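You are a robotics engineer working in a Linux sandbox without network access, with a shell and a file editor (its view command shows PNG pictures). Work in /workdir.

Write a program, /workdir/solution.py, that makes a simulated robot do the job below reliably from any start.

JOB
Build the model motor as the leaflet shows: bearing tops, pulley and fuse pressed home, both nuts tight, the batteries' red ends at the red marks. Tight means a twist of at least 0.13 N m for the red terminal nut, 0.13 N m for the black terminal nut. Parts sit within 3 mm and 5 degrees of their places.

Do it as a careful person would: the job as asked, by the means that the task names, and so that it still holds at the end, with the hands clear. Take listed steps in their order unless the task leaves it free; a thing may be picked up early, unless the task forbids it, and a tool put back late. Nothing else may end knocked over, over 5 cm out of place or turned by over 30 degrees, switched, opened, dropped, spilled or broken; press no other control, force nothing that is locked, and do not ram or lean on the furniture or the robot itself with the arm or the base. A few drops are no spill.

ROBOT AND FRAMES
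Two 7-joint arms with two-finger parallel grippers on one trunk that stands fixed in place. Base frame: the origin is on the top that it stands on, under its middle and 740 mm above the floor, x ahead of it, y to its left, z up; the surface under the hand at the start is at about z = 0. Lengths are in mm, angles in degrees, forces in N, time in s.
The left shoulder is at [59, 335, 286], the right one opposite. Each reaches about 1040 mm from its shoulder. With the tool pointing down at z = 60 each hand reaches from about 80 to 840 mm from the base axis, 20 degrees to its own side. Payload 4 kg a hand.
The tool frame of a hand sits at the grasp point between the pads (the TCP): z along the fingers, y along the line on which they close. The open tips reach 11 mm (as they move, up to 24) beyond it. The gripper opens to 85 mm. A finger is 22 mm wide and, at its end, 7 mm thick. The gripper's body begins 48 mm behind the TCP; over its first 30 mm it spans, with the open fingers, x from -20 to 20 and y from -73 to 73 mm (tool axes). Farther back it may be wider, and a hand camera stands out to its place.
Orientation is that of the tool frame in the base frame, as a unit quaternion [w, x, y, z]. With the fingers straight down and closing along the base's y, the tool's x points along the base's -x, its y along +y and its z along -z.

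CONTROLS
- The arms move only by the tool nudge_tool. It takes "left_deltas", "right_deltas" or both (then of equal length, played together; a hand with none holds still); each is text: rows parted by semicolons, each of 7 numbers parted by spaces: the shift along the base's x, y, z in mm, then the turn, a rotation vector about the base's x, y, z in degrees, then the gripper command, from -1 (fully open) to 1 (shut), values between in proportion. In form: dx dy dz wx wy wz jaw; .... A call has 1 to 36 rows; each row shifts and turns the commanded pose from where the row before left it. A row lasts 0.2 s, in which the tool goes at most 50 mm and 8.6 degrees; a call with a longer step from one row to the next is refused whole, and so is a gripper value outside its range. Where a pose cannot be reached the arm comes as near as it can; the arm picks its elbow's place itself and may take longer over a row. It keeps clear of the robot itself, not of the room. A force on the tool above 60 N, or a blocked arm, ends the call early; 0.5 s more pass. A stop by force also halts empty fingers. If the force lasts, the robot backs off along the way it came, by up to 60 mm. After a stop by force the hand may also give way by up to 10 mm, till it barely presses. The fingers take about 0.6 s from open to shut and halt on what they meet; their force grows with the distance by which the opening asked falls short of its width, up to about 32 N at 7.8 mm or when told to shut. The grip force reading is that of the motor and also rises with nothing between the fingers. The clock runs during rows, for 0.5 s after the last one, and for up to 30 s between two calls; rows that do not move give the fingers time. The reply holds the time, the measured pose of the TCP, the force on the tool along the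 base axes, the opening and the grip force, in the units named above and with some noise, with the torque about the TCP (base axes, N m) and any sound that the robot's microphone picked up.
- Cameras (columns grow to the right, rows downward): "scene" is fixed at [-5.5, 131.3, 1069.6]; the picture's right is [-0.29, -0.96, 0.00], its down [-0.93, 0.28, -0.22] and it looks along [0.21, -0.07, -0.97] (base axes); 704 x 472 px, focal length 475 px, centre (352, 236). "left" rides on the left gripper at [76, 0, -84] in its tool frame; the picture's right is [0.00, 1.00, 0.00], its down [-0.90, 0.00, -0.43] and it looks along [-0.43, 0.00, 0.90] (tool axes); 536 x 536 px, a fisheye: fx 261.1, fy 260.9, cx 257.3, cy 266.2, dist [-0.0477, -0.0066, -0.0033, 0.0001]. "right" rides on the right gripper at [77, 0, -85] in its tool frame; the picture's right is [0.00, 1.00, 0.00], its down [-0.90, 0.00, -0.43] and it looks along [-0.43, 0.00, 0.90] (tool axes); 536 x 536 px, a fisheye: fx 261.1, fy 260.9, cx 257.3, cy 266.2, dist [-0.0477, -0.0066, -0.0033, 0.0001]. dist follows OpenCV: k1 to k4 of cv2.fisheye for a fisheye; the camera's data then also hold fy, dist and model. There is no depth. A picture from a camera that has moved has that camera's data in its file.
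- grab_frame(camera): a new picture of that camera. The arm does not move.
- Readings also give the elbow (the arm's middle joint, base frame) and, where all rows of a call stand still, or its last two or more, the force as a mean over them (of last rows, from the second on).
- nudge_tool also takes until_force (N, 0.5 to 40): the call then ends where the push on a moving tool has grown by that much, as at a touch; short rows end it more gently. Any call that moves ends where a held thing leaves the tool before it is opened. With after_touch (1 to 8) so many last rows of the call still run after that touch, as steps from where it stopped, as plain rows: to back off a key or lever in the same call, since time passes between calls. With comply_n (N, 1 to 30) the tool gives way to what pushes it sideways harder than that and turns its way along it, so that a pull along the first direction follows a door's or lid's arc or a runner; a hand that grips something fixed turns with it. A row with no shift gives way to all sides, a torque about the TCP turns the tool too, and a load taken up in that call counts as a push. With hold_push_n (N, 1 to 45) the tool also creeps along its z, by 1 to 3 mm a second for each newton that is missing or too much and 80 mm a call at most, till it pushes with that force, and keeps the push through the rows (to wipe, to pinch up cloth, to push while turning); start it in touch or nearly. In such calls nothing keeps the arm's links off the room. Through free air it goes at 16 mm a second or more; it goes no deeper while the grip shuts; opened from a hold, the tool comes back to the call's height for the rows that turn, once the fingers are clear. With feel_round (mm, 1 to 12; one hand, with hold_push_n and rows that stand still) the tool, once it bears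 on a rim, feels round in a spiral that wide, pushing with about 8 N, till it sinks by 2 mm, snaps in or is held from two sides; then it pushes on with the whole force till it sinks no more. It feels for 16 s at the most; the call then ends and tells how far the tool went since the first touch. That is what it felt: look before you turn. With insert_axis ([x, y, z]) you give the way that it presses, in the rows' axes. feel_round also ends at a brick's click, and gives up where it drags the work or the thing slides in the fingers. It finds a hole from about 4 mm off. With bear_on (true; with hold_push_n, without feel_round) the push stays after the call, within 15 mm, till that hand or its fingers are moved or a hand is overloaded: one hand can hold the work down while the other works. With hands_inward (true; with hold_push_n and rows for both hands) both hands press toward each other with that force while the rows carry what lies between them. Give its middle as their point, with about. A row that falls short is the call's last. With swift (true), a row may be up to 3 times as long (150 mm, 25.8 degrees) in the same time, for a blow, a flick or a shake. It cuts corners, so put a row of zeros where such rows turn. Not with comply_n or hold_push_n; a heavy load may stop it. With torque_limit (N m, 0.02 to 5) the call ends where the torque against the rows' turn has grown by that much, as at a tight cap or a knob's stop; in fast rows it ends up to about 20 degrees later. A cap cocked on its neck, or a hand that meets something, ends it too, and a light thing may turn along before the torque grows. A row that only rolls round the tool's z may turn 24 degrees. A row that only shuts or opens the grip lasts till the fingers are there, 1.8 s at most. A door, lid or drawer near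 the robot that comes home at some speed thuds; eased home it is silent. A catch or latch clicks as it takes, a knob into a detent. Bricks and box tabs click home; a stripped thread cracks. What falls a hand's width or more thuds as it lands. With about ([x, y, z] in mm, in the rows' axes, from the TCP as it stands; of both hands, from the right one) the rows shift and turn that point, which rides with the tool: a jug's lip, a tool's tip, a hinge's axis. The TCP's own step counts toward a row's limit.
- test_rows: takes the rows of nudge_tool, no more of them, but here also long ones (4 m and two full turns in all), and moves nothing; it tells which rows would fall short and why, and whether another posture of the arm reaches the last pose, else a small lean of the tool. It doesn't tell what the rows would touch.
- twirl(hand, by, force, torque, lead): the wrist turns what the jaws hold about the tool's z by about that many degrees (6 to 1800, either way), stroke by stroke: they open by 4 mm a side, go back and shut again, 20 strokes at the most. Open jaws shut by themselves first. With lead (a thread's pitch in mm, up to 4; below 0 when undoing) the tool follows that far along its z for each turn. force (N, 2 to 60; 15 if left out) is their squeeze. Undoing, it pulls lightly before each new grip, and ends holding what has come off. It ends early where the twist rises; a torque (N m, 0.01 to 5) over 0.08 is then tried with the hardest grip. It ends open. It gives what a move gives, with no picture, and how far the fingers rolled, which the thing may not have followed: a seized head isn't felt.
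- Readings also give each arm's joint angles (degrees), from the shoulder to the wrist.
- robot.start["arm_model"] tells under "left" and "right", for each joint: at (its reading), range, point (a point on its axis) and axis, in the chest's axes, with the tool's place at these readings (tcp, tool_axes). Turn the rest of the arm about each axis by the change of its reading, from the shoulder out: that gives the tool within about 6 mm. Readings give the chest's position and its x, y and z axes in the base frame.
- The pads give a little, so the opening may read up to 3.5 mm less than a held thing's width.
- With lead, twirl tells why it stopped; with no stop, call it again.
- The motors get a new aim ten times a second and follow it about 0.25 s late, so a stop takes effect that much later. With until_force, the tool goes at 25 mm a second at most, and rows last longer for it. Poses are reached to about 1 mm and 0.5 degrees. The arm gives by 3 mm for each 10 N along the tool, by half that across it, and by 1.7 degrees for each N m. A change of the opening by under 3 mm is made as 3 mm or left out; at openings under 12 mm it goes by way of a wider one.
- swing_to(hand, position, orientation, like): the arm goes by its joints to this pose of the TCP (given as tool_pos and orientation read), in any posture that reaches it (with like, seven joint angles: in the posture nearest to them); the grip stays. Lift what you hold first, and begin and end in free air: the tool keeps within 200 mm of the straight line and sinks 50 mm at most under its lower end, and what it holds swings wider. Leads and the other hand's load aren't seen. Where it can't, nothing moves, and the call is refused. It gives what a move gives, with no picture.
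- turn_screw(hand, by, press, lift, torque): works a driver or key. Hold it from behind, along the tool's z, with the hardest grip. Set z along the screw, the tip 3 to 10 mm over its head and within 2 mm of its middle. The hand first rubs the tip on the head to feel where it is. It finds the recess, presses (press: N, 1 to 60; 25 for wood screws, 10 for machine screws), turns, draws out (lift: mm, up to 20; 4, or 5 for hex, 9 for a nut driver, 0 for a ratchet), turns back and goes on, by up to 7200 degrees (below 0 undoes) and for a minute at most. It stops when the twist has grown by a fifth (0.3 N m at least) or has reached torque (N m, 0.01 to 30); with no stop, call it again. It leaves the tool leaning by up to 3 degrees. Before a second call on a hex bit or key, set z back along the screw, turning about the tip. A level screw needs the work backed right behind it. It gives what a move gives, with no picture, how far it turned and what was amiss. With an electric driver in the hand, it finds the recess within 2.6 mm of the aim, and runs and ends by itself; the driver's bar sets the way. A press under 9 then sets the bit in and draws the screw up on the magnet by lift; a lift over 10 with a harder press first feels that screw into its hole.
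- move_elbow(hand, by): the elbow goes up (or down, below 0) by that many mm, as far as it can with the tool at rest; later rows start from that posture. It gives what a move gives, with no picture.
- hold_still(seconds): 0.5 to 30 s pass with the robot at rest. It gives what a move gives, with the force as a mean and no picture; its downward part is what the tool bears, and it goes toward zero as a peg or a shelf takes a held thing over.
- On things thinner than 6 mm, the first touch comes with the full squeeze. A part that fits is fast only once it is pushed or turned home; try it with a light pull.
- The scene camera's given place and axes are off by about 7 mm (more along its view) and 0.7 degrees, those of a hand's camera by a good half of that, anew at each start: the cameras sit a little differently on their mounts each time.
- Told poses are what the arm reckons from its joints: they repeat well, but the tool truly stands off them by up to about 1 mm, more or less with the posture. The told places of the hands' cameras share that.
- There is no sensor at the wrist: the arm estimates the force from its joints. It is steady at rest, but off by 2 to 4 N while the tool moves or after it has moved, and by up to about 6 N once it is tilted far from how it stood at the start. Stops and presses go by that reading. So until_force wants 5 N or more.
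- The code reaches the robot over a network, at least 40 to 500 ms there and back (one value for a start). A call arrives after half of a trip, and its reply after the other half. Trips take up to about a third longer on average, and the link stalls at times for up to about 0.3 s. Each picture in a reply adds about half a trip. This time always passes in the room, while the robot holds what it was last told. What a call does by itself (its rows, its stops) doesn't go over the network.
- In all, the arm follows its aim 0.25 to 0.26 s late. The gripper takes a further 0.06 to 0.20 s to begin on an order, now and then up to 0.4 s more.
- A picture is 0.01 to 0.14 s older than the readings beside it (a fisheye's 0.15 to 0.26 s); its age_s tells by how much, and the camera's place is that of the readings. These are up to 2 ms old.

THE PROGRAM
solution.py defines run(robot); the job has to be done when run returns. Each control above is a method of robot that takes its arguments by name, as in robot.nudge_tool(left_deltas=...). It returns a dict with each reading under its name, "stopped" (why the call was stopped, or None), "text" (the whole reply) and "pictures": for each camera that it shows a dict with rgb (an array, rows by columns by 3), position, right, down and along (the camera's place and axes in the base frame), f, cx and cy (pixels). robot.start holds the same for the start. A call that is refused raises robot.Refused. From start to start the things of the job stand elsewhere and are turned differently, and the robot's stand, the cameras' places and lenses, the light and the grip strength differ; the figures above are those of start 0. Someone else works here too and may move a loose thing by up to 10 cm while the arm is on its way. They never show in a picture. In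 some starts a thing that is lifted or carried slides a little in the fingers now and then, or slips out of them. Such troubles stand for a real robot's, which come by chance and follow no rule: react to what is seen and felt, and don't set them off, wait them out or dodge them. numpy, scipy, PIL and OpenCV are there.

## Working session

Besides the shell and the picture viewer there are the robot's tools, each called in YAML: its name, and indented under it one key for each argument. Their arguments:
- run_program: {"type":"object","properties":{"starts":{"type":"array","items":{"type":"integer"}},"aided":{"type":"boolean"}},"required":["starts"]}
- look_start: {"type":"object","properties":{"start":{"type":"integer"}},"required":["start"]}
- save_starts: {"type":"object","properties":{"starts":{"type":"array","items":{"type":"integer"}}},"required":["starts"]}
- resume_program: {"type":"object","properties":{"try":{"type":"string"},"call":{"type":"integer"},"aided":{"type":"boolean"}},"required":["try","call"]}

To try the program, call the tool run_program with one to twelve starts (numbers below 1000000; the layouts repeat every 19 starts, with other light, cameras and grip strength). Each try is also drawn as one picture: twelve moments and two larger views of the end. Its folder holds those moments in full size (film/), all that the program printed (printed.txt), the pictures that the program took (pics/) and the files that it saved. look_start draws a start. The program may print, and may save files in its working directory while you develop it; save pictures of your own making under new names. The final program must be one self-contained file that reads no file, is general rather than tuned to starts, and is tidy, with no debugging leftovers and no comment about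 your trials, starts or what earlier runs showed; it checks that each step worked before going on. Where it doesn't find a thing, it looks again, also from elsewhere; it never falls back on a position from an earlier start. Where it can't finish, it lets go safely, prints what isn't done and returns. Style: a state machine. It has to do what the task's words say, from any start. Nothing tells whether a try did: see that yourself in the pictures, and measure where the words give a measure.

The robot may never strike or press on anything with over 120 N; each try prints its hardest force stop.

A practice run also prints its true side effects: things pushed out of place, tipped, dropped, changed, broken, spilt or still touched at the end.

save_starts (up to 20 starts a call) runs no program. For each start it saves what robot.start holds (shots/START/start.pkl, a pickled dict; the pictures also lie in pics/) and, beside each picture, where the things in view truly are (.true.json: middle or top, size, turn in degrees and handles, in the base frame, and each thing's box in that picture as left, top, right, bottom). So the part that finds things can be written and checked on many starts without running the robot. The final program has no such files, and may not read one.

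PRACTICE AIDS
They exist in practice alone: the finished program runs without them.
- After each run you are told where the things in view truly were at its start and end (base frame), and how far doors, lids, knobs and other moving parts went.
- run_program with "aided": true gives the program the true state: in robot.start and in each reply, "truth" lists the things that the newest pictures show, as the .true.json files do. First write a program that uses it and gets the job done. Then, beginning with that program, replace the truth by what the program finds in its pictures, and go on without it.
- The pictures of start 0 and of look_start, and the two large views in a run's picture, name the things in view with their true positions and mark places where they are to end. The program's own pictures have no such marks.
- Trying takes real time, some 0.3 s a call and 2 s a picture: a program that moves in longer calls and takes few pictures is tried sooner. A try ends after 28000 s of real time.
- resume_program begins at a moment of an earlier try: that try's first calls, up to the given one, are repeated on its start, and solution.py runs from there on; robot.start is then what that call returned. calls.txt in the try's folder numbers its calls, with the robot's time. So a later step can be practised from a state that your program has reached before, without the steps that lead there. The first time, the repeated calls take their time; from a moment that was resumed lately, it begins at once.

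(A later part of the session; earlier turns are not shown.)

```bash
cd /workdir && cat src/k_job.py | head -520
```

```text
# ---------------------------------------------------------------------------
# The job: a state machine whose states are methods that return the next state
# ---------------------------------------------------------------------------

SURVEYS = [
    [(340, 130), (130, 150), (320, 360), (340, -130), (130, -150), (320, -360), (330, -590), (150, -530)],
    [(430, 270), (230, 260), (160, 480), (400, 0), (430, -270), (220, -270), (230, -470), (430, -500)],
    [(520, 350), (330, 520), (60, 200), (150, 0), (60, -200), (520, -350), (250, -740), (500, -680)],
]
ATTEMPTS, LANDED, THIN = 10, 1.7, 8.0


class Job:
    def __init__(self, robot):
        self.sounds = []
        self.arms = [Arm(robot, name, self.sounds) for name in ("left", "right")]
        self.room = Room(self.arms)
        self.bench = Bench(self.room)
        self.fast, self.failures, self.hints = set(), Counter(), []
        self.step = self.part = self.plan = self.held = self.last_seen = self.spot = None
        self.sights, self.regrasps = [], Counter()

    def run(self, state):
        while state is not None:
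            trace('state', self, state)
            try:
                state = state()
            except Trouble as trouble:
                name = self.step.name if self.step else "looking"
                print(f"{name}: {trouble}")
                trace('TROUBLE', trouble)
                self.failures[name] += 1
                state = self.recover if self.failures[name] < ATTEMPTS else self.finish

    def is_done(self, step):
        return step.name in self.bench.built and (step.finish is None or step.name in self.fast)

    # Finding the kit

    def survey(self):
        """Map the table, find the base, and calibrate both hand cameras on it."""
        bench = self.bench
        bench.views = []
        for places in SURVEYS:
            bench.sweep(places)
            if bench.views:
                self.room.measure(bench.views)
                if bench.find_base(bench.views):
                    break
        else:
            raise Trouble("the base is not to be seen")
        for arm in sorted(self.arms, key=self.room.is_parked):
            bench.calibrate(arm)
        bench.sweep([p for p in SURVEYS[0] if all(np.hypot(*(v.eye[:2] - p)) > 110 for v in bench.views)])
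        self.room.measure(bench.views)
        bench.seek()
        bench.map_ground()
        return self.take_stock

    def take_stock(self):
        """Make sure of every loose part, looking near the hints and then all over for missing ones."""
        bench = self.bench
        places = [hint[:2] + by for hint in self.hints for by in ((0, 0), (-50, 50), (40, -60))]
        places += [place for survey in SURVEYS[1:] + SURVEYS[:1] for place in survey]
        for _ in range(50):
            trace('stock', [(p.kind.name, round(p.score, 2), np.round(p.middle)) for p in bench.loose if p.score < SURE], [k.name for k in bench.missing()])
            doubtful = [part for part in bench.loose if part.score < SURE]
            if doubtful:
                bench.examine(doubtful[0])
            elif bench.missing() and places:
                bench.sweep(places[:3], 220)
                places = places[3:]
            else:
                break
            bench.seek(on_base=self.step is not None)
        self.hints, bench.views = [], []
        return self.choose

    # Taking a part

    def choose(self):
        """Take the next step of the leaflet, and the loose part that suits it best."""
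        if "pop" in self.sounds:
            self.fast -= {step.name for step in STEPS if step.finish != "tighten"}
        self.sounds.clear()
        self.step = next((step for step in STEPS if not self.is_done(step)), None)
        if self.step is None:
            return self.inspect
        if self.step.name in self.bench.built:
            return getattr(self, self.step.finish)
        if self.bench.is_pinned(self.step):
            return self.finish
        parts = [part for part in self.bench.loose if part.kind is self.step.kind]
        if not parts:
            self.failures[self.step.name] += 1
            self.bench.decoys = [decoy for decoy in self.bench.decoys if decoy.misses >= 2]
            raise Trouble("the part has not been found")
        plans = [(plan_carry(part.kind, pick_station(self.bench, part), seat_station(self.bench, self.step, part),
                             self.arms), part) for part in parts]
        self.plan, self.part = min(plans, key=lambda p: (p[0].cost if p[0] else 99) + 3 * p[1].misses
                                   - 200 * self.bench.on_base(p[1].middle))
        return self.sight

    def sight(self):
        """Look at the part from above with the hand that is to take it; if there is none yet, from three sides."""
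        bench, part, plan, view = self.bench, self.part, self.plan, None
        if plan is not None:
            yaw = heading((plan.pick.frame @ plan.grasp)[:3, 1]) - 90
            rotations = [downward(yaw + a, lean) for a in (0, 30, -30) for lean in (12, 0)]
            view = bench.look_at(part.middle, 165, [plan.arm], rotations)
        self.sights = [view]
        if view is None:
            view = bench.look_at(part.middle, 165, rotations=[downward(yaw, 12) for yaw in range(0, 360, 30)])
            self.sights = bench.look_twice(part.middle, earlier=filter(None, [view]))
        self.refind()
        return self.prepare

    def refind(self):
        bench, part = self.bench, self.part
        floor, others = PLATE + 2 if bench.on_base(part.middle) else FLOOR, bench.blockers(part)
        found = identify(part.kind, self.sights, part.middle, floor, others, part.frame, part.trust)
        trace('refind', found and (round(found.score, 2), np.round(found.middle, 1), np.round(gap(part.kind.nearest(found.frame, part.frame), part.frame), 1), round(part.kind.foot(found.frame), 1)))
        if found is None or found.score < 0.4:
            bench.loose.remove(part)
            bench.decoys.append(part)
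            self.hints = [part.middle]
            raise Trouble("the part is not where it was")
        part.frame = part.kind.nearest(steady(part.kind, self.sights, found.frame, others), part.frame)
        trace('part', part)

    def prepare(self):
        """Plan the carry: straight to the seat, or first to a spot where the part can be taken better."""
        bench, part, step = self.bench, self.part, self.step
        source = pick_station(bench, part, bench.clutter(self.sights[0], part.middle))
        toll = 0.8 + self.regrasps[step.name]
        if toll > ATTEMPTS:
            raise Trouble("no grasp is good enough")
        self.plan, direct = plan_route(bench, part, source, seat_station(bench, step, part), toll)
        if self.plan is None:
            part.bumps = NOTHING
            raise Trouble("there is no way to take the part")
        self.spot = None if direct else self.plan.place
        trace('plan', self.plan.arm.name, round(self.plan.cost, 2), round(self.plan.width, 1), round(self.plan.pick.opening), [round(slope(-(s.frame @ self.plan.grasp)[:3, 2])) for s in (self.plan.pick, self.plan.place)], np.round(self.plan.grasp[:3, 3], 1), '' if direct else 'STAGE')
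        return self.approach

    def approach(self):
        """Hover over the part and measure it from there; plan again if it lies otherwise."""
        part, plan, arm = self.part, self.plan, self.plan.arm
        self.room.rise(arm)
        arm.open_to(FULL_OPENING if plan.pick.opening > 60 else 60)
        self.room.travel(arm, backed(plan.pick.frame @ plan.grasp, HOVER), plan.pick.joints)
        self.sights.append(arm.look())
        self.refind()
        distance, angle = gap(part.kind.nearest(part.frame, plan.pick.frame), plan.pick.frame)
        if max(distance / 3.5, angle / 8) < len(self.sights) / 2:
            return self.pick
        if len(self.sights) > 5:
            raise Trouble("the pictures do not agree on how the part lies")
        return self.prepare

    def pick(self):
        """Lower the fingers round the part and close them on it."""
        part, plan, arm = self.part, self.plan, self.plan.arm
        frame = part.kind.nearest(part.frame, plan.pick.frame)
        tool = frame @ plan.grasp
        arm.open_to(plan.pick.opening)
        arm.slide(backed(tool, 30))
        if arm.probe(tool, 3.0) or np.ptp(part.cloud[:, 2]) < THIN and arm.probe(shifted(tool, -9 * EZ), 0.8):
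            trace('touched', np.round(apply(inverse(tool), arm.tool[:3, 3]), 1), overlap(arm.tool, plan.width, part.cloud), arm.lowest(arm.tool))
            if min(overlap(arm.tool, plan.width, part.cloud), part.cloud[:, 2].max() - arm.lowest(arm.tool)) < 3.2:
                part.bumps = np.vstack([part.bumps, apply(arm.tool, finger_ends(plan.pick.opening))])
                arm.slide(backed(arm.tool, HOVER), 8)
                raise Trouble("a finger met something on its way down")
            arm.nudge([np.r_[EZ, 0, 0, 0]])
        arm.open_to(0)
        trace('closed', arm.width, plan.width, np.round(apply(inverse(tool), arm.tool[:3, 3]), 1))
        if not plan.width - 4 < arm.width < plan.width + 2:
            self.miss()
        self.held = self.measure_grasp(frame)
        self.bench.loose.remove(part)
        self.hints = [part.middle]
        arm.load = apply(self.held, corners(part.kind.shape.low, part.kind.shape.high))
        trace('inhand', self)
        arm.slide(shifted(arm.tool, 25 * EZ), 6)
        return self.carry if self.spot is None else self.set_down

    def measure_grasp(self, frame):
        """How a part that lay at a frame sits in the hand, from a picture taken before it is lifted."""
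        arm, kind = self.plan.arm, self.part.kind
        held, view = inverse(arm.tool) @ frame, arm.look()
        held[1, 3] = inverse(self.plan.grasp)[1, 3]
        found = max((fit(kind.shape, arm.tool @ held, [view], (1.2, 0.3, 0.1, 0.3, 0.3, 0.3), widths,
                         basis=arm.tool[:3, :3]) for widths in ((5, 3.5, 2.5, 1.5), (2.5, 2, 1.5))),
                    key=lambda f: f.support)
        trace('grasp', round(found.support, 2), np.round(apply(inverse(arm.tool) @ found.frame, kind.shape.middle) - apply(held, kind.shape.middle), 2))
        if found.support < 0.3 and not self.part.misses:
            self.miss()
        return inverse(arm.tool) @ found.frame if found.support > 0.45 else held

    def miss(self):
        """Let go after a grasp that failed; what is missed twice with empty fingers is no part."""
        part, arm = self.part, self.plan.arm
        part.misses += 1 if arm.width < 3 else 0.1
        if arm.width > self.plan.width + 2:
            part.bumps = np.vstack([part.bumps] + [apply(arm.tool, finger_ends(arm.width, back)) for back in (0, 3)])
        arm.open_to(self.plan.pick.opening)
        arm.slide(backed(arm.tool, HOVER), 8)
        if part.misses >= 2:
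            self.bench.loose.remove(part)
            self.bench.decoys.append(part)
        raise Trouble("the fingers did not close on the part")

    # Carrying it

    def holds(self):
        return self.held is not None and self.plan.arm.width > 2.5

    def check_hold(self, view, way=-EZ, most=13):
        """Make sure that the part is still held, and note how far it has slid that way in the fingers."""
        arm, kind = self.plan.arm, self.part.kind
        self.hints = [self.hints[0], (self.hints[0] + arm.tool[:3, 3]) / 2, arm.tool[:3, 3]]
        if not self.holds():
            raise Trouble("the part has slipped out of the fingers")
        before = arm.tool @ self.held
        slides = np.r_[0, 3:most + 1:2]
        fits = [fit(kind.shape, shifted(before, slide * way), [view], (0.3, 0.3, 1 if slide else 0.3, 0.3, 0.3, 0.3),
                    (2.5, 2, 1.5), self.bench.blockers()) for slide in slides]
        best = fits[np.argmax([f.support for f in fits] * (1 - 0.05 * np.sqrt(slides)))]
        slide = (apply(best.frame, kind.shape.middle) - apply(before, kind.shape.middle)) @ way
        trace('hold', ' '.join(f'{f.support:.2f}' for f in fits), round(slide, 1))
        if best.support > 0.42 and slide > 1.8:
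            self.held = inverse(arm.tool) @ shifted(before, slide * way)
            arm.load = apply(self.held, corners(kind.shape.low, kind.shape.high))
        trace('inhand', self)

    def seated(self):
        """The tool's pose with the held part in its seat."""
        goal, kind = self.bench.goal(self.step), self.step.kind
        if kind.round_axis is not None:
            goal = kind.spun(goal, (self.plan.arm.tool @ self.held)[:3, 1])
        return goal @ inverse(self.held)

    def observe(self):
        """Measure the held part and the base in one picture; tells whether the base is still there."""
        arm = self.plan.arm
        view = arm.look()
        self.check_hold(view)
        return self.bench.track_base([view], [(self.step.kind.shape, arm.tool @ self.held, 1.0)])

    def stand_at(self, station):
        """Where the hand, holding the part as it does, best stands at a station; None if nowhere."""
        arm, grasp = self.plan.arm, inverse(self.held)
        bearing = Bearing(grasp[:3, :3], self.plan.width, grasp[None, :3, 3], np.zeros(1))
        found = station.stands(bearing, [arm], np.inf).get(arm)
        return found and found[1][0]

    def carry(self):
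        """Take the part over its seat and line it up."""
        arm, step, plan = self.plan.arm, self.step, self.plan
        hover = shifted(plan.place.frame @ plan.grasp, -self.bench.way(step) * (step.depth + 7))
        self.room.travel(arm, self.room.raised(arm, hover), plan.place.joints)
        if not self.observe():
            self.bench.regain_base()
            raise Trouble("the base has been moved")
        arm.slide(shifted(self.seated(), -self.bench.way(step) * (step.depth + 8)), 12)
        return self.insert

    def set_down(self):
        """Stand the held part on a free spot, to take it again from there."""
        bench, part, arm = self.bench, self.part, self.plan.arm
        stations = (table_station(bench, part, lying(part.kind, rest, spot), floor) for floor in (0.5, -20)
                    for rest in [part.frame[:3, :3]] + part.kind.stands for spot in bench.free_spots(part, 6))
        stand, self.spot = self.spot or next(filter(None, map(self.stand_at, stations)), None), None
        if stand is None:
            raise Trouble("there is no free spot to set the part down")
        self.regrasps[self.step.name] += 1
        self.room.travel(arm, self.room.raised(arm, stand.frame @ inverse(self.held)), stand.joints)
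        self.check_hold(arm.look())
        tool = stand.frame @ inverse(self.held)
        arm.slide(shifted(tool, 22 * EZ))
        arm.probe(shifted(tool, -4 * EZ))
        part.frame = arm.tool @ self.held
        trace('set', part.kind.foot(part.frame))
        bench.loose.append(Part(part.kind, shifted(part.frame, -part.kind.foot(part.frame) * EZ), trust=1.15))
        self.let_go(stand.opening)
        return self.choose

    def let_go(self, opening):
        arm = self.plan.arm
        arm.open_to(opening)
        arm.load, self.held, self.hints = NOTHING, None, []
        with suppress(Trouble):
            arm.slide(backed(arm.tool, 25), 6)

    # Putting it in place

    def insert(self):
        """Slide the part in, feeling for the opening if it lands on the rim."""
        arm, step, way = self.plan.arm, self.step, self.bench.way(self.step)
        if not self.observe():
            raise Trouble("the base is not to be seen")
        arm.slide(shifted(self.seated(), -way * (step.depth + 3)), 2)
        trace('lined', np.round(arm.tool[:3, 3] - self.seated()[:3, 3] + way * (step.depth + 3), 2))
        self.sounds.clear()
        methods = {PULLEY: self.thread_on, RED_NUT: self.start_nut, BLACK_NUT: self.start_nut, FUSE: self.plug_in}
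        if not methods.get(step.kind, self.lower_in)(arm, way):
            arm.slide(shifted(arm.tool, -way * (step.depth + 8)), 3)
            raise Trouble("the part would not go in")
        if "snap" in self.sounds:
            self.fast.add(step.name)
        self.last_seen = arm.tool @ self.held
        self.bench.built[step.name] = step.seat
        self.let_go(max(self.plan.place.opening, arm.width))
        return self.verify

    def shortfall(self, expected):
        """How far the held part is from its seat; if that is not as expected, it may have slid."""
        arm, way = self.plan.arm, self.bench.way(self.step)
        excess = (self.seated() - arm.tool)[:3, 3] @ way - expected
        if not -3 < excess < LANDED or not self.holds():
            self.check_hold(arm.look(), -EZ * np.sign(excess), abs(excess) + 1)
        trace('short', round((self.seated() - arm.tool)[:3, 3] @ way, 1), 'of', self.step.depth, np.round((arm.tool - self.seated())[:2, 3], 2))
        return (self.seated() - arm.tool)[:3, 3] @ way

    def lower_in(self, arm, way):
        step = self.step
        arm.probe(shifted(self.seated(), way * (-step.drop or 3)), 1.5)
        short = self.shortfall(step.drop)
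        for spiral, enough in ((2.5, step.drop + LANDED), (4, max(step.depth - 3.5, step.drop + LANDED))):
            if short > enough and "snap" not in self.sounds:
                arm.nudge([np.zeros(6)] * 3, hold_push_n=PRESS if step.finish else 8, feel_round=spiral,
                          insert_axis=way.tolist())
                short = self.shortfall(step.drop)
        if "snap" in self.sounds:
            return True
        if not -4 < short < max(min(step.depth - 3, 7), step.drop + LANDED):
            return False
        if step.finish == "press":
            arm.probe(shifted(arm.tool, 24 * way), force=PRESS)
        return True

    def thread_on(self, arm, way):
        """Slide the pulley over the shaft's end with a push too light to move the base."""
        step, bend = self.step, np.zeros(3)
        across = np.array([np.cross(way, EZ), EZ])
        for offset in ((0, 0), (0, 0), (0, 1), (0, -1), (1, 0), (-1, 0), (0, 2), (0, -2), (1.5, 1.5), (-1.5, 1.5),
                       (1.5, -1.5), (-1.5, -1.5)):
            line = shifted(self.seated(), bend + offset @ across)
            arm.slide(shifted(line, -way * (step.depth + 3)), 2)
            arm.probe(shifted(line, -way * step.drop))
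            miss = arm.tool[:3, 3] - line[:3, 3]
            trace('short', round(-miss @ way, 1), 'of', step.depth, offset, np.round(across @ miss, 2))
            if -miss @ way < 5.5:
                return True
            if self.shortfall(0) < step.depth - 2.5:
                bend += offset @ across + miss - way * (miss @ way)
        return False

    def plug_in(self, arm, way):
        """Feel for the fuse's slot with light touches, and push only where the blades sink below its rim."""
        step, rim = self.step, self.step.depth - 0.5
        offsets = [(0, y) for y in (0, 1.3, -1.3, 0.3, 2.4, -2.4, -0.7)]
        for offset in offsets + [(x, y) for y in (0.5, -0.8, 1.8, -2) for x in (1.4, -1.4)]:
            line = shifted(self.seated(), self.bench.base.frame[:3, :2] @ offset)
            arm.slide(shifted(line, -way * (step.depth + 3)), 2)
            arm.probe(shifted(line, -way * 1.5), 1.5)
            short = self.shortfall(step.depth)
            trace('plug', offset, np.round((arm.tool[:3, 3] - self.seated()[:3, 3]) @ self.bench.base.frame[:3, :3], 2))
            if short < rim - 1 or "snap" in self.sounds:
                arm.probe(shifted(arm.tool, 24 * way), force=PRESS)
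                return "snap" in self.sounds or abs(self.shortfall(0)) < LANDED
            rim = max(rim, min(short, step.depth + 1))
            arm.slide(shifted(arm.tool, -way * 3), 2)
        return False

    def start_nut(self, arm, way):
        """Stand the nut on its stud and give it its first turn; one that finds no thread is upside down."""
        arm.probe(shifted(self.seated(), way))
        short = self.shortfall(self.step.depth)
        if short < 1:
            middle = pose(self.part.kind.shape.middle)
            flip = middle @ pose(rotation=ON_HEAD) @ inverse(middle)
            self.held, self.part.frame = self.held @ flip, self.part.frame @ flip
        if not 1 <= short < self.step.depth + 6:
            return False
        arm.twirl(360)
        return True

    def verify(self):
        """See from two sides, and in doubt from two more, that the step's part is in its seat."""
        bench, step = self.bench, self.step
        part, views = bench.placed(step), []
        top = np.array([*part.middle[:2], part.cloud[:, 2].max()])
        for _ in range(2):
            views = bench.look_twice(top, 160, views, bench.blockers(step)[1:] if top[2] < 50 else None)
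            if not bench.track_base(views):
                bench.regain_base()
            seated, found = bench.check(step, views, self.last_seen, self.is_done(step))
            if seated:
                return self.choose
        self.unbuild()
        if found.support > 0.45:
            bench.loose.append(Part(step.kind, found.frame, SURE))
        raise Trouble("the part is not in its seat")

    def unbuild(self):
        """Count the step's part as missing, and likely to lie near its seat."""
        self.hints = [self.bench.placed(self.step).middle]
        del self.bench.built[self.step.name]
        self.fast.discard(self.step.name)

    # Making it fast

    def bring_hand(self, stances, width):
        """Bring the handiest hand over the best of some tool poses, given in the base's frame."""
        bench, options = self.bench, []
        tools = [bench.base.frame @ stance for stance in stances]
        obstacles = bench.obstacles(tools[0][:3, 3], 230, self.step)
        clear = [min(hand_clearance(shifted(tool, z * EZ), width, obstacles) for z in (0, 15)) for tool in tools]
        for arm in self.arms:
            options += [(cost + self.room.is_parked(arm) / 2 - min(room, 6) / 3, arm, stance, joints)
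                        for stance, room, joints, cost in zip(stances, clear, *self.room.postures(arm, tools))
                        if room > 0.5 and np.isfinite(cost)]
        if not options:
            raise Trouble("no hand can get at the part")
        _, arm, stance, joints = min(options, key=lambda option: option[0])
        self.room.rise(arm)
        arm.open_to(max(width, 60))
        self.room.travel(arm, self.room.raised(arm, bench.base.frame @ stance), joints)
        if not bench.track_base([arm.look()]):
            bench.regain_base()
            raise Trouble("the base has been moved")
        arm.open_to(width)
        self.last_seen = bench.goal(self.step)
        return arm, bench.base.frame @ stance

    def press(self):
        """Press the part home with the tips of the shut fingers."""
        step = self.step
        place = [*self.bench.built[step.name][:2, 3], step.seat[2, 3] + step.kind.shape.high[2] + fingertip(0)]
        arm, tool = self.bring_hand([pose(place, downward(yaw)) for yaw in range(0, 360, 30)], 0)
        arm.slide(shifted(tool, 10 * EZ), 12)
        pressed = arm.probe(shifted(tool, -18 * EZ), force=PRESS)
        trace('pressed', pressed, arm.tool[2, 3] - tool[2, 3])
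        arm.slide(shifted(tool, 25 * EZ), 8)
        if not pressed:
            self.unbuild()
            raise Trouble("the fingertips met nothing")
        self.fast.add(step.name)
        return self.verify

    def pinch(self):
        """Squeeze the pulley home against the end of the commutator, so that the posts bear no load."""
        x, y, _ = apply(self.bench.built["armature"], (46.2 + HUB_SPAN / 2, 0, 0))
        stances = [pose((x, y + side * (PAD_HALF_WIDTH + 5.3), AXIS_Z - 7 + fingertip(HUB_SPAN)), downward(yaw))
                   for side in BOTH for yaw in (90, 270)]
        arm, tool = self.bring_hand(stances, HUB_SPAN + 14)
        outward = unit(np.cross(self.bench.way(self.step), EZ))
        outward *= np.sign(outward @ (tool[:3, 3] - self.last_seen[:3, 3]))
        for aside in (0, 0.8, 1.6):
            arm.slide(shifted(tool, 28 * EZ + aside * outward), 12)
            arm.probe(shifted(tool, aside * outward), 2.0)
            trace('pinch', aside, arm.tool[2, 3] - tool[2, 3], (arm.tool[:3, 3] - tool[:3, 3]) @ outward)
            if arm.tool[2, 3] < tool[2, 3] + 3:
                arm.open_to(HUB_SPAN - 9)
                break
        span = arm.width
        trace('span', span)
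        arm.open_to(HUB_SPAN + 14)
        arm.slide(shifted(arm.tool, 35 * EZ), 8)
        if "snap" not in self.sounds and abs(span - HUB_SPAN) > 0.8:
            self.failures[self.step.name] += 1
        else:
            self.fast.add(self.step.name)
        if self.failures[self.step.name] >= ATTEMPTS:
            raise Trouble("the pulley would not go home")
        return self.verify

    def tighten(self):
        """Run the nut down till it resists, and again to prove that it turns no further."""
        step = self.step
        place = [*step.seat[:2, 3], step.seat[2, 3] + 4.5 + fingertip(18)]
        arm, tool = self.bring_hand([pose(place, downward(yaw)) for yaw in range(0, 360, 30)], 28)
        arm.slide(shifted(tool, 22 * EZ), 12)
        arm.probe(tool, 2.0)
        for _ in range(6 if arm.tool[2, 3] < tool[2, 3] + 4 else 0):
            rolled, resisted = arm.twirl(1800)
            if resisted and rolled < 20:
                self.fast.add(step.name)
                break
        arm.slide(shifted(arm.tool, 30 * EZ), 8)
        if step.name not in self.fast:
            self.failures[step.name] += 2
        if self.failures[step.name] >= ATTEMPTS:
            raise Trouble("the nut would not come tight")
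        return self.verify

    # Troubles and the end

    def recover(self):
        """Lift the hands clear; go on with a part that is still held, else take stock again."""
        if self.held is not None and not self.holds():
            self.plan.arm.load, self.held = NOTHING, None
            self.regrasps.clear()
        for arm in self.arms:
            self.room.rise(arm)
        if not all(arm.calibrated for arm in self.arms):
            return self.survey
        if self.held is None:
            return self.take_stock
        return self.set_down

    def inspect(self):
        """Look the whole motor over; any step that is found amiss is taken up again."""
        bench, views = self.bench, []
        for _ in range(4):
            views += filter(None, [bench.look_at(bench.base.middle, 200, rotations=ALL_ROUND, unlike=views)])
        if not views or not bench.track_base(views):
```

```bash
cd /workdir && sed -n 518,560p src/k_job.py && cat src/d_view.py && cat tmp/exp_fuse.py && cat build.py sub.py
```

```text
        for _ in range(4):
            views += filter(None, [bench.look_at(bench.base.middle, 200, rotations=ALL_ROUND, unlike=views)])
        if not views or not bench.track_base(views):
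            bench.regain_base()
            raise Trouble("the base has been moved")
        for step in STEPS:
            self.step, self.last_seen = step, bench.placed(step).frame
            if not bench.check(step, views, self.last_seen, True)[0]:
                self.verify()
        return self.finish

    def finish(self):
        """Let go of anything still held, take the hands away, and say what is not done."""
        with suppress(Trouble):
            if self.holds():
                self.set_down()
        for arm in self.arms:
            with suppress(Trouble):
                if len(arm.load):
                    arm.probe(shifted(arm.tool, -EZ * (arm.lowest(arm.tool) + 3)), 8)
                    self.let_go(min(self.plan.width + 10, FULL_OPENING))
            with suppress(Trouble):
                self.room.park(arm)
        undone = [step.name for step in STEPS if not self.is_done(step)]
        print("Not done: " + ", ".join(undone) if undone else "The motor is built.")


def run(robot):
    job = Job(robot)
    job.run(job.survey)


# ---------------------------------------------------------------------------
# Pictures, and fitting a shape's pose to the edges in them
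# ---------------------------------------------------------------------------

SHINY = {"metal", "steel", "core", "brass", "hole"}

# Each material: boxes of hue (degrees), saturation and brightness (1 is the picture's median).
ANY = (-99, 399)
COPPER = (10, 35), (0.42, 2), (0.15, 9)
STEEL = [(ANY, (-1, 0.08), ANY), (ANY, (-1, 0.45), (-1, 0.6))]
COLOURS = {
    "red": [((-20, 14), (0.3, 2), (0.12, 9))],
    "sleeve": [((0, 22), (0.3, 2), (0.15, 9))],
    "copper": [COPPER],
    "orange": [((17, 43), (0.3, 2), (0.55, 9))],
    "brown": [((8, 50), (0.14, 0.6), (-1, 1.05))],
    "yellow": [((38, 72), (0.24, 2), (0.6, 9))],
    "brass": [((38, 72), (0.26, 2), (0.2, 9))],
    "green": [((135, 178), (0.3, 2), (0.1, 9))],
    "blue": [((211, 240), (0.4, 2), (0.1, 9))],
    "cream": [((15, 80), (0.04, 0.33), (0.7, 9)), (ANY, (-1, 0.12), (1.2, 9))],
    "white": [((-10, 90), (-1, 0.25), (0.4, 9)), (ANY, (-1, 0.07), (1.1, 9)), (ANY, (-1, 0.13), (1.4, 9))],
    "dark": [(ANY, (-1, 0.38), (-1, 0.45)), (ANY, (-1, 0.06), (-1, 0.85))],
    "table": [((190, 225), (0.06, 0.4), (0.3, 9))],
    "steel": STEEL,
    "core": STEEL + [COPPER],
}


def sample(image, pixels):
    """Bilinear look-up of an image at an array of pixel positions."""
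    flat = pixels.reshape(-1, 2).astype(np.float32)
    padded = np.resize(flat, (len(flat) // 256 + 1, 256, 2))
    values = cv2.remap(image, padded, None, cv2.INTER_LINEAR, borderMode=cv2.BORDER_REPLICATE)
    values = values.reshape(-1, *image.shape[2:])[:len(flat)]
    return values.reshape(*pixels.shape[:-1], *image.shape[2:])


def camera_pose(picture):
    directions = np.column_stack([picture["right"], picture["down"], picture["along"]])
    return pose(picture["position"], Rotation.from_matrix(directions).as_matrix())


class Lens:
    """How a camera really sits, as against what the robot tells."""

    def __init__(self):
        self.correction = np.eye(4)


class View:
    """One picture, with the camera's pose and the things that may block its sight."""

    def __init__(self, picture, lens, blockers=()):
        self.rgb = np.array(picture["rgb"], np.uint8)
        self.told, self.lens, self.blockers = camera_pose(picture), lens, blockers
        self.focal = np.array([picture["f"], picture.get("fy", picture["f"])], float)
        self.centre = np.array([picture["cx"], picture["cy"]], float)
        self.fisheye = picture.get("model") == "fisheye"
        self.maps = {}
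        self.bend = np.append(np.array(picture.get("dist", np.zeros(4)), float)[::-1], 1.0)

    @property
    @lru_cache(6)
    def image(self):
        return self.rgb.astype(np.float32)

    @property
    def camera(self):
        return self.told @ self.lens.correction

    @property
    def eye(self):
        return self.camera[:3, 3]

    @cached_property
    def tones(self):
        """Hue, saturation and relative brightness of each pixel; burnt-out pixels count as bright and grey."""
        height, width = self.rgb.shape[:2]
        grey = self.image[int(0.82 * height):int(0.93 * height), int(0.41 * width):int(0.56 * width)].mean((0, 1))
        balanced = (self.image + 3) * (grey[1] / grey) ** (0.6 * self.fisheye)
        hue, saturation, value = cv2.split(cv2.cvtColor(balanced, cv2.COLOR_RGB2HSV))
        usual = np.median(value[self.clear > 0.5])
        burnt = np.clip((self.image.min(2) - 225) / 20, 0, 1)
        brightness = np.maximum(value / usual, 1.4 * burnt)
        return np.array([(hue + 60) % 360 - 60, saturation * (1 - burnt), brightness], np.float16)

    @cached_property
    def clear(self):
        """1 for the pixels that show the room, 0 for those that show the hand or nothing."""
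        height, width = self.rgb.shape[:2]
        pixels = np.dstack(np.meshgrid(np.arange(2, width, 4), np.arange(2, height, 4))).astype(float)
        seen = self.sees(self.eye + 400 * self.rays(pixels.reshape(-1, 2))).reshape(pixels.shape[:2])
        return cv2.resize(cv2.erode(seen.astype(np.float32), np.ones((3, 3))), (width, height))

    def likeness(self, colour):
        """How much each pixel looks like a material, from 0 to 1; unseen pixels are undecided."""
        if colour not in self.maps:
            tones = self.tones.astype(np.float32)
            like = np.max([np.prod([np.clip(np.minimum(tone - low, high - tone) / softness + 0.5, 0, 1)
                                    for tone, (low, high), softness in zip(tones, box, (8, 0.08, 0.25))], 0)
                           for box in COLOURS[colour]], 0)
            self.maps[colour] = np.uint8(255 * (like * self.clear + 0.3 * (1 - self.clear)))
        return self.maps[colour] / np.float32(255)

    @property
    def roughness(self):
        """How sharply the picture changes at each pixel: small on the bare table and tray floors."""
        level = np.log(cv2.GaussianBlur(self.image, None, 1.0) + 15)
        return np.hypot(*(cv2.Sobel(level, -1, d, 1 - d) / 8 for d in (0, 1))).max(2)

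    def project(self, points):
        local = apply(inverse(self.camera), points)
        if not self.fisheye:
            return self.centre + self.focal * local[..., :2] / np.maximum(local[..., 2:], 1e-6)
        radius = np.maximum(np.hypot(local[..., :1], local[..., 1:2]), 1e-9)
        angle = np.minimum(np.arctan2(radius, local[..., 2:]), 1.5)
        return self.centre + self.focal * local[..., :2] * angle * np.polyval(self.bend, angle ** 2) / radius

    def rays(self, pixels):
        flat = (np.asarray(pixels, float) - self.centre) / self.focal
        if not self.fisheye:
            return unit(np.concatenate([flat, np.ones_like(flat[..., :1])], -1)) @ self.camera[:3, :3].T
        bent = np.maximum(np.linalg.norm(flat, axis=-1, keepdims=True), 1e-9)
        angle = bent
        for _ in range(6):
            angle = np.minimum(bent / np.polyval(self.bend, angle ** 2), 1.5)
        return np.concatenate([flat * np.sin(angle) / bent, np.cos(angle)], -1) @ self.camera[:3, :3].T

    def at_height(self, pixels, z):
        rays = self.rays(pixels)
        return self.eye + rays * ((z - self.eye[2]) / np.minimum(rays[..., 2:], -1e-3))

    def in_picture(self, pixels, border=8):
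        size = np.array(self.rgb.shape[1::-1])
        inside = ((pixels > border) & (pixels < size - 1 - border)).all(-1)
        if self.fisheye:
            inside &= np.linalg.norm(pixels - self.centre, axis=-1) < 0.49 * size[0] - border
        return inside

    def sees(self, points, others=()):
        """Which points are in the picture and not behind a blocker or one of the others."""
        seen = self.in_picture(self.project(points))
        for shape, frame, margin in [*self.blockers, *others]:
            back = inverse(frame)
            eye, local = apply(back, self.eye), apply(back, points)
            aside = np.linalg.norm(np.cross(unit(local - eye), shape.middle - eye), axis=1)
            doubtful = seen & (aside < shape.radius + 2 * margin)
            if doubtful.any():
                seen[doubtful] = ~shape.hides(eye, local[doubtful], margin)
        return seen


def find_edges(image, pixels, normals, expected, reach):
    """Look along each normal for the nearest strong change in the expected direction of colour.

    Gives its offset in pixels and its strength."""
    steps = np.arange(-reach - 1.5, reach + 1.6, 0.5)
    along = np.column_stack([-normals[:, 1], normals[:, 0]])
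    line = pixels[:, None] + steps[:, None] * normals[:, None]
    profile = sum(sample(image, line + k * along[:, None]) for k in (-1, 0, 1)) / 3
    profile = (profile * expected[:, None]).sum(2)
    rise = np.maximum(profile[:, 4:] + profile[:, 3:-1] - profile[:, 1:-3] - profile[:, :-4], 0) / 3
    before, here, after = rise[:, :-2], rise[:, 1:-1], rise[:, 2:]
    offsets = steps[3:-3]
    merit = np.where((here >= before) & (here > after), np.sqrt(here), 0) / (1 + (offsets / reach) ** 2)
    rows, best = np.arange(len(pixels)), merit.argmax(1)
    before, here, after = before[rows, best], here[rows, best], after[rows, best]
    fine = 0.25 * (before - after) / np.minimum(before - 2 * here + after, -1e-6)
    return offsets[best] + np.clip(fine, -0.5, 0.5), np.where(merit[rows, best] > 0, here, 0)


def shade(normals, frame):
    """Rough brightness of faces that are lit from above."""
    return 0.58 + 0.42 * np.maximum(normals @ frame[2, :3], -0.3)


class Contour:
    """The edges and faces of a shape that one view should show at about a given pose."""

    def __init__(self, shape, frame, view, others=()):
        eye = apply(inverse(frame), view.eye)
        point, tangent, across = shape.outline(eye)
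        keep = view.sees(apply(frame, point + 0.6 * across), others)
        self.view, self.point, self.tangent, self.across = view, point[keep], tangent[keep], across[keep]
        self.sides = [shape.cast(eye, self.point + s * self.across) for s in (-0.3, 0.3)]
        skin, normal, _ = shape.skin
        facing = (unit(eye - skin) * normal).sum(1) > 0.2
        facing[facing] = ~shape.hides(eye, (skin + 0.1 * normal)[facing])
        facing[facing] = view.sees(apply(frame, skin[facing]), others)
        self.skin, self.skin_normal, self.skin_colour = (v[facing] for v in shape.skin)

    def place(self, frame):
        """Points in space, their pixels, the normals in the picture, and the pixels that each
        point moves along its normal for a shift along x, y and z."""
        points = apply(frame, self.point)
        pixels = self.view.project(points)
        rates = (self.view.project(points[:, None] + 0.1 * np.eye(3)) - pixels[:, None]) / 0.1
        along, across = (np.einsum("nk,nkp->np", v @ frame[:3, :3].T, rates) for v in (self.tangent, self.across))
        normals = unit(np.column_stack([-along[:, 1], along[:, 0]]))
        normals *= np.where((normals * across).sum(1) < 0, -1.0, 1.0)[:, None]
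        return points, pixels, normals, np.einsum("nkp,np->nk", rates, normals)

    def contrast(self, frame, pixels, normals, reach):
        """The change of colour to be expected across each edge.

        Matt faces take the colour that the picture shows for their material, shaded by their
        slope; holes are darker; background and shiny faces are read from beside the edge."""
        image = self.view.image
        seen = sample(image, self.view.project(apply(frame, self.skin))) / shade(self.skin_normal, frame)[:, None]
        materials = {name: np.median(seen[self.skin_colour == name], axis=0)
                     for name in set(self.skin_colour) - SHINY}
        tones = []
        for sign, (colour, normal) in zip((-1, 1), self.sides):
            tone = sample(image, pixels + sign * (1 + reach) * normals)
            for name, material in materials.items():
                tone[colour == name] = material * shade(normal[colour == name], frame)[:, None]
            tones.append(tone)
        for (colour, _), tone, other in zip(self.sides, tones, tones[::-1]):
            tone[colour == "hole"] = 0.45 * other[colour == "hole"]
        return tones[1] - tones[0]

    def measure(self, frame, pivot, reach):
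        """For each edge sample: how it moves with the pose, with a spread of bright into dark and
        with a swelling of the shape; then its offset, its weight, and how plain it should be."""
        points, pixels, normals, rates = self.place(frame)
        contrast = self.contrast(frame, pixels, normals, reach)
        offsets, strength = find_edges(self.view.image, pixels, normals, unit(contrast), reach)
        expected = np.clip(np.linalg.norm(contrast, axis=1) / 30 - 0.3, 0, 1)
        jacobian = np.column_stack([rates, np.cross(points - pivot, rates),
                                    np.tanh(2 * unit(contrast).sum(1)), self.sides[1][0] == ""])
        weights = expected * np.clip(strength / 15 - 0.15, 0, 1)
        return jacobian, offsets, weights, np.maximum(expected, 0.4 * jacobian[:, 7])


Fit = namedtuple("Fit", "frame support contours")


def fit(shape, frame, views, spread, reaches, others=(), prior=None, basis=np.eye(3)):
    """Move a shape onto the edges that the views show.

    spread holds three shifts and three turns, along and about the axes of basis, by which the
    pose may well differ from the prior; reaches are the search widths in pixels, round by round.
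    support tells what share of the expected edges was found."""
    prior = frame if prior is None else prior
    contours = [c for c in (Contour(shape, frame, v, others) for v in views) if len(c.point) > 5]
    if not contours:
        return Fit(frame, 0.0, contours)
    both = np.kron(np.eye(2), basis)
    stiffness = np.diag(np.full(8, 15.0))
    stiffness[:6, :6] = both @ np.diag(np.r_[spread[:3], np.radians(spread[3:])] ** -2.0) @ both.T
    for reach in reaches:
        pivot = apply(frame, shape.middle)
        jacobian, offsets, weights, expected = map(
            np.concatenate, zip(*(c.measure(frame, pivot, reach) for c in contours)))
        home = np.r_[apply(prior, shape.middle) - pivot, np.radians(rotvec(prior[:3, :3] @ frame[:3, :3].T)), 0, 0]
        step, misses = np.zeros(8), offsets
        for softness in (1.0, 0.6, 0.4, 0.3, 0.25, 0.25):
            weighted = jacobian.T * weights / (1 + (misses / (softness * reach)) ** 2)
            step = np.linalg.solve(weighted @ jacobian + stiffness, weighted @ offsets + stiffness @ home)
            misses = offsets - jacobian @ step
        frame = pose(pivot) @ twist(step[:6]) @ pose(-pivot) @ frame
    support = (np.minimum(2 * weights, expected) * np.exp(-misses ** 2)).sum() / (expected.sum() + 3)
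    return Fit(frame, float(support), contours)
import core, numpy as np
from core import *
def fn(job,r):
    arm,step=job.plan.arm,job.step; way=job.bench.way(step); B=job.bench.base.frame[:3,:3]
    job.observe(); ref=job.seated(); rel=lambda: np.round((arm.tool[:3,3]-ref[:3,3])@B,2).tolist()
    print('tool z in base',np.round(ref[:3,2]@B,2))
    for off in [(0,y) for y in (-1.2,-0.8,-0.4,0,0.4,0.8,1.2,1.6,2.0,2.4)]+[(x,YY) for x in (-1.5,-1,-0.5,0.5,1,1.5)]:
        line=shifted(ref,B@(*off,0))
        arm.slide(shifted(line,-way*(step.depth+3)),2); a=rel()
        hit=arm.probe(shifted(line,-way*2.5),1.5); b=rel()
        print(off,a,'touch',hit,b,job.sounds)
        if 'snap' in job.sounds: break
        arm.slide(shifted(line,-way*(step.depth+3)),2)
    arm.look()
    raise StopIteration
YY=0.8
import glob,re,sys
def text(): return ''.join(open(f).read() for f in sorted(glob.glob('/workdir/src/*.py')))
def final(): return re.sub(r'(?m)^ *trace\(.*\n','',text())
if __name__=='__main__':
    t=text()+'\n\ndef trace(*a): pass\n'
    if t!=open('/workdir/core.py').read(): open('/workdir/core.py','w').write(t)
    print(len(t.splitlines()),'lines')
def sub(f,*pairs):
    f='/workdir/src/'+f+'.py' if '.' not in f else f
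    s=open(f).read()
    for a,b in zip(pairs[::2],pairs[1::2]):
        assert s.count(a)==1,(f,a,s.count(a)); s=s.replace(a,b)
    open(f,'w').write(s)
```

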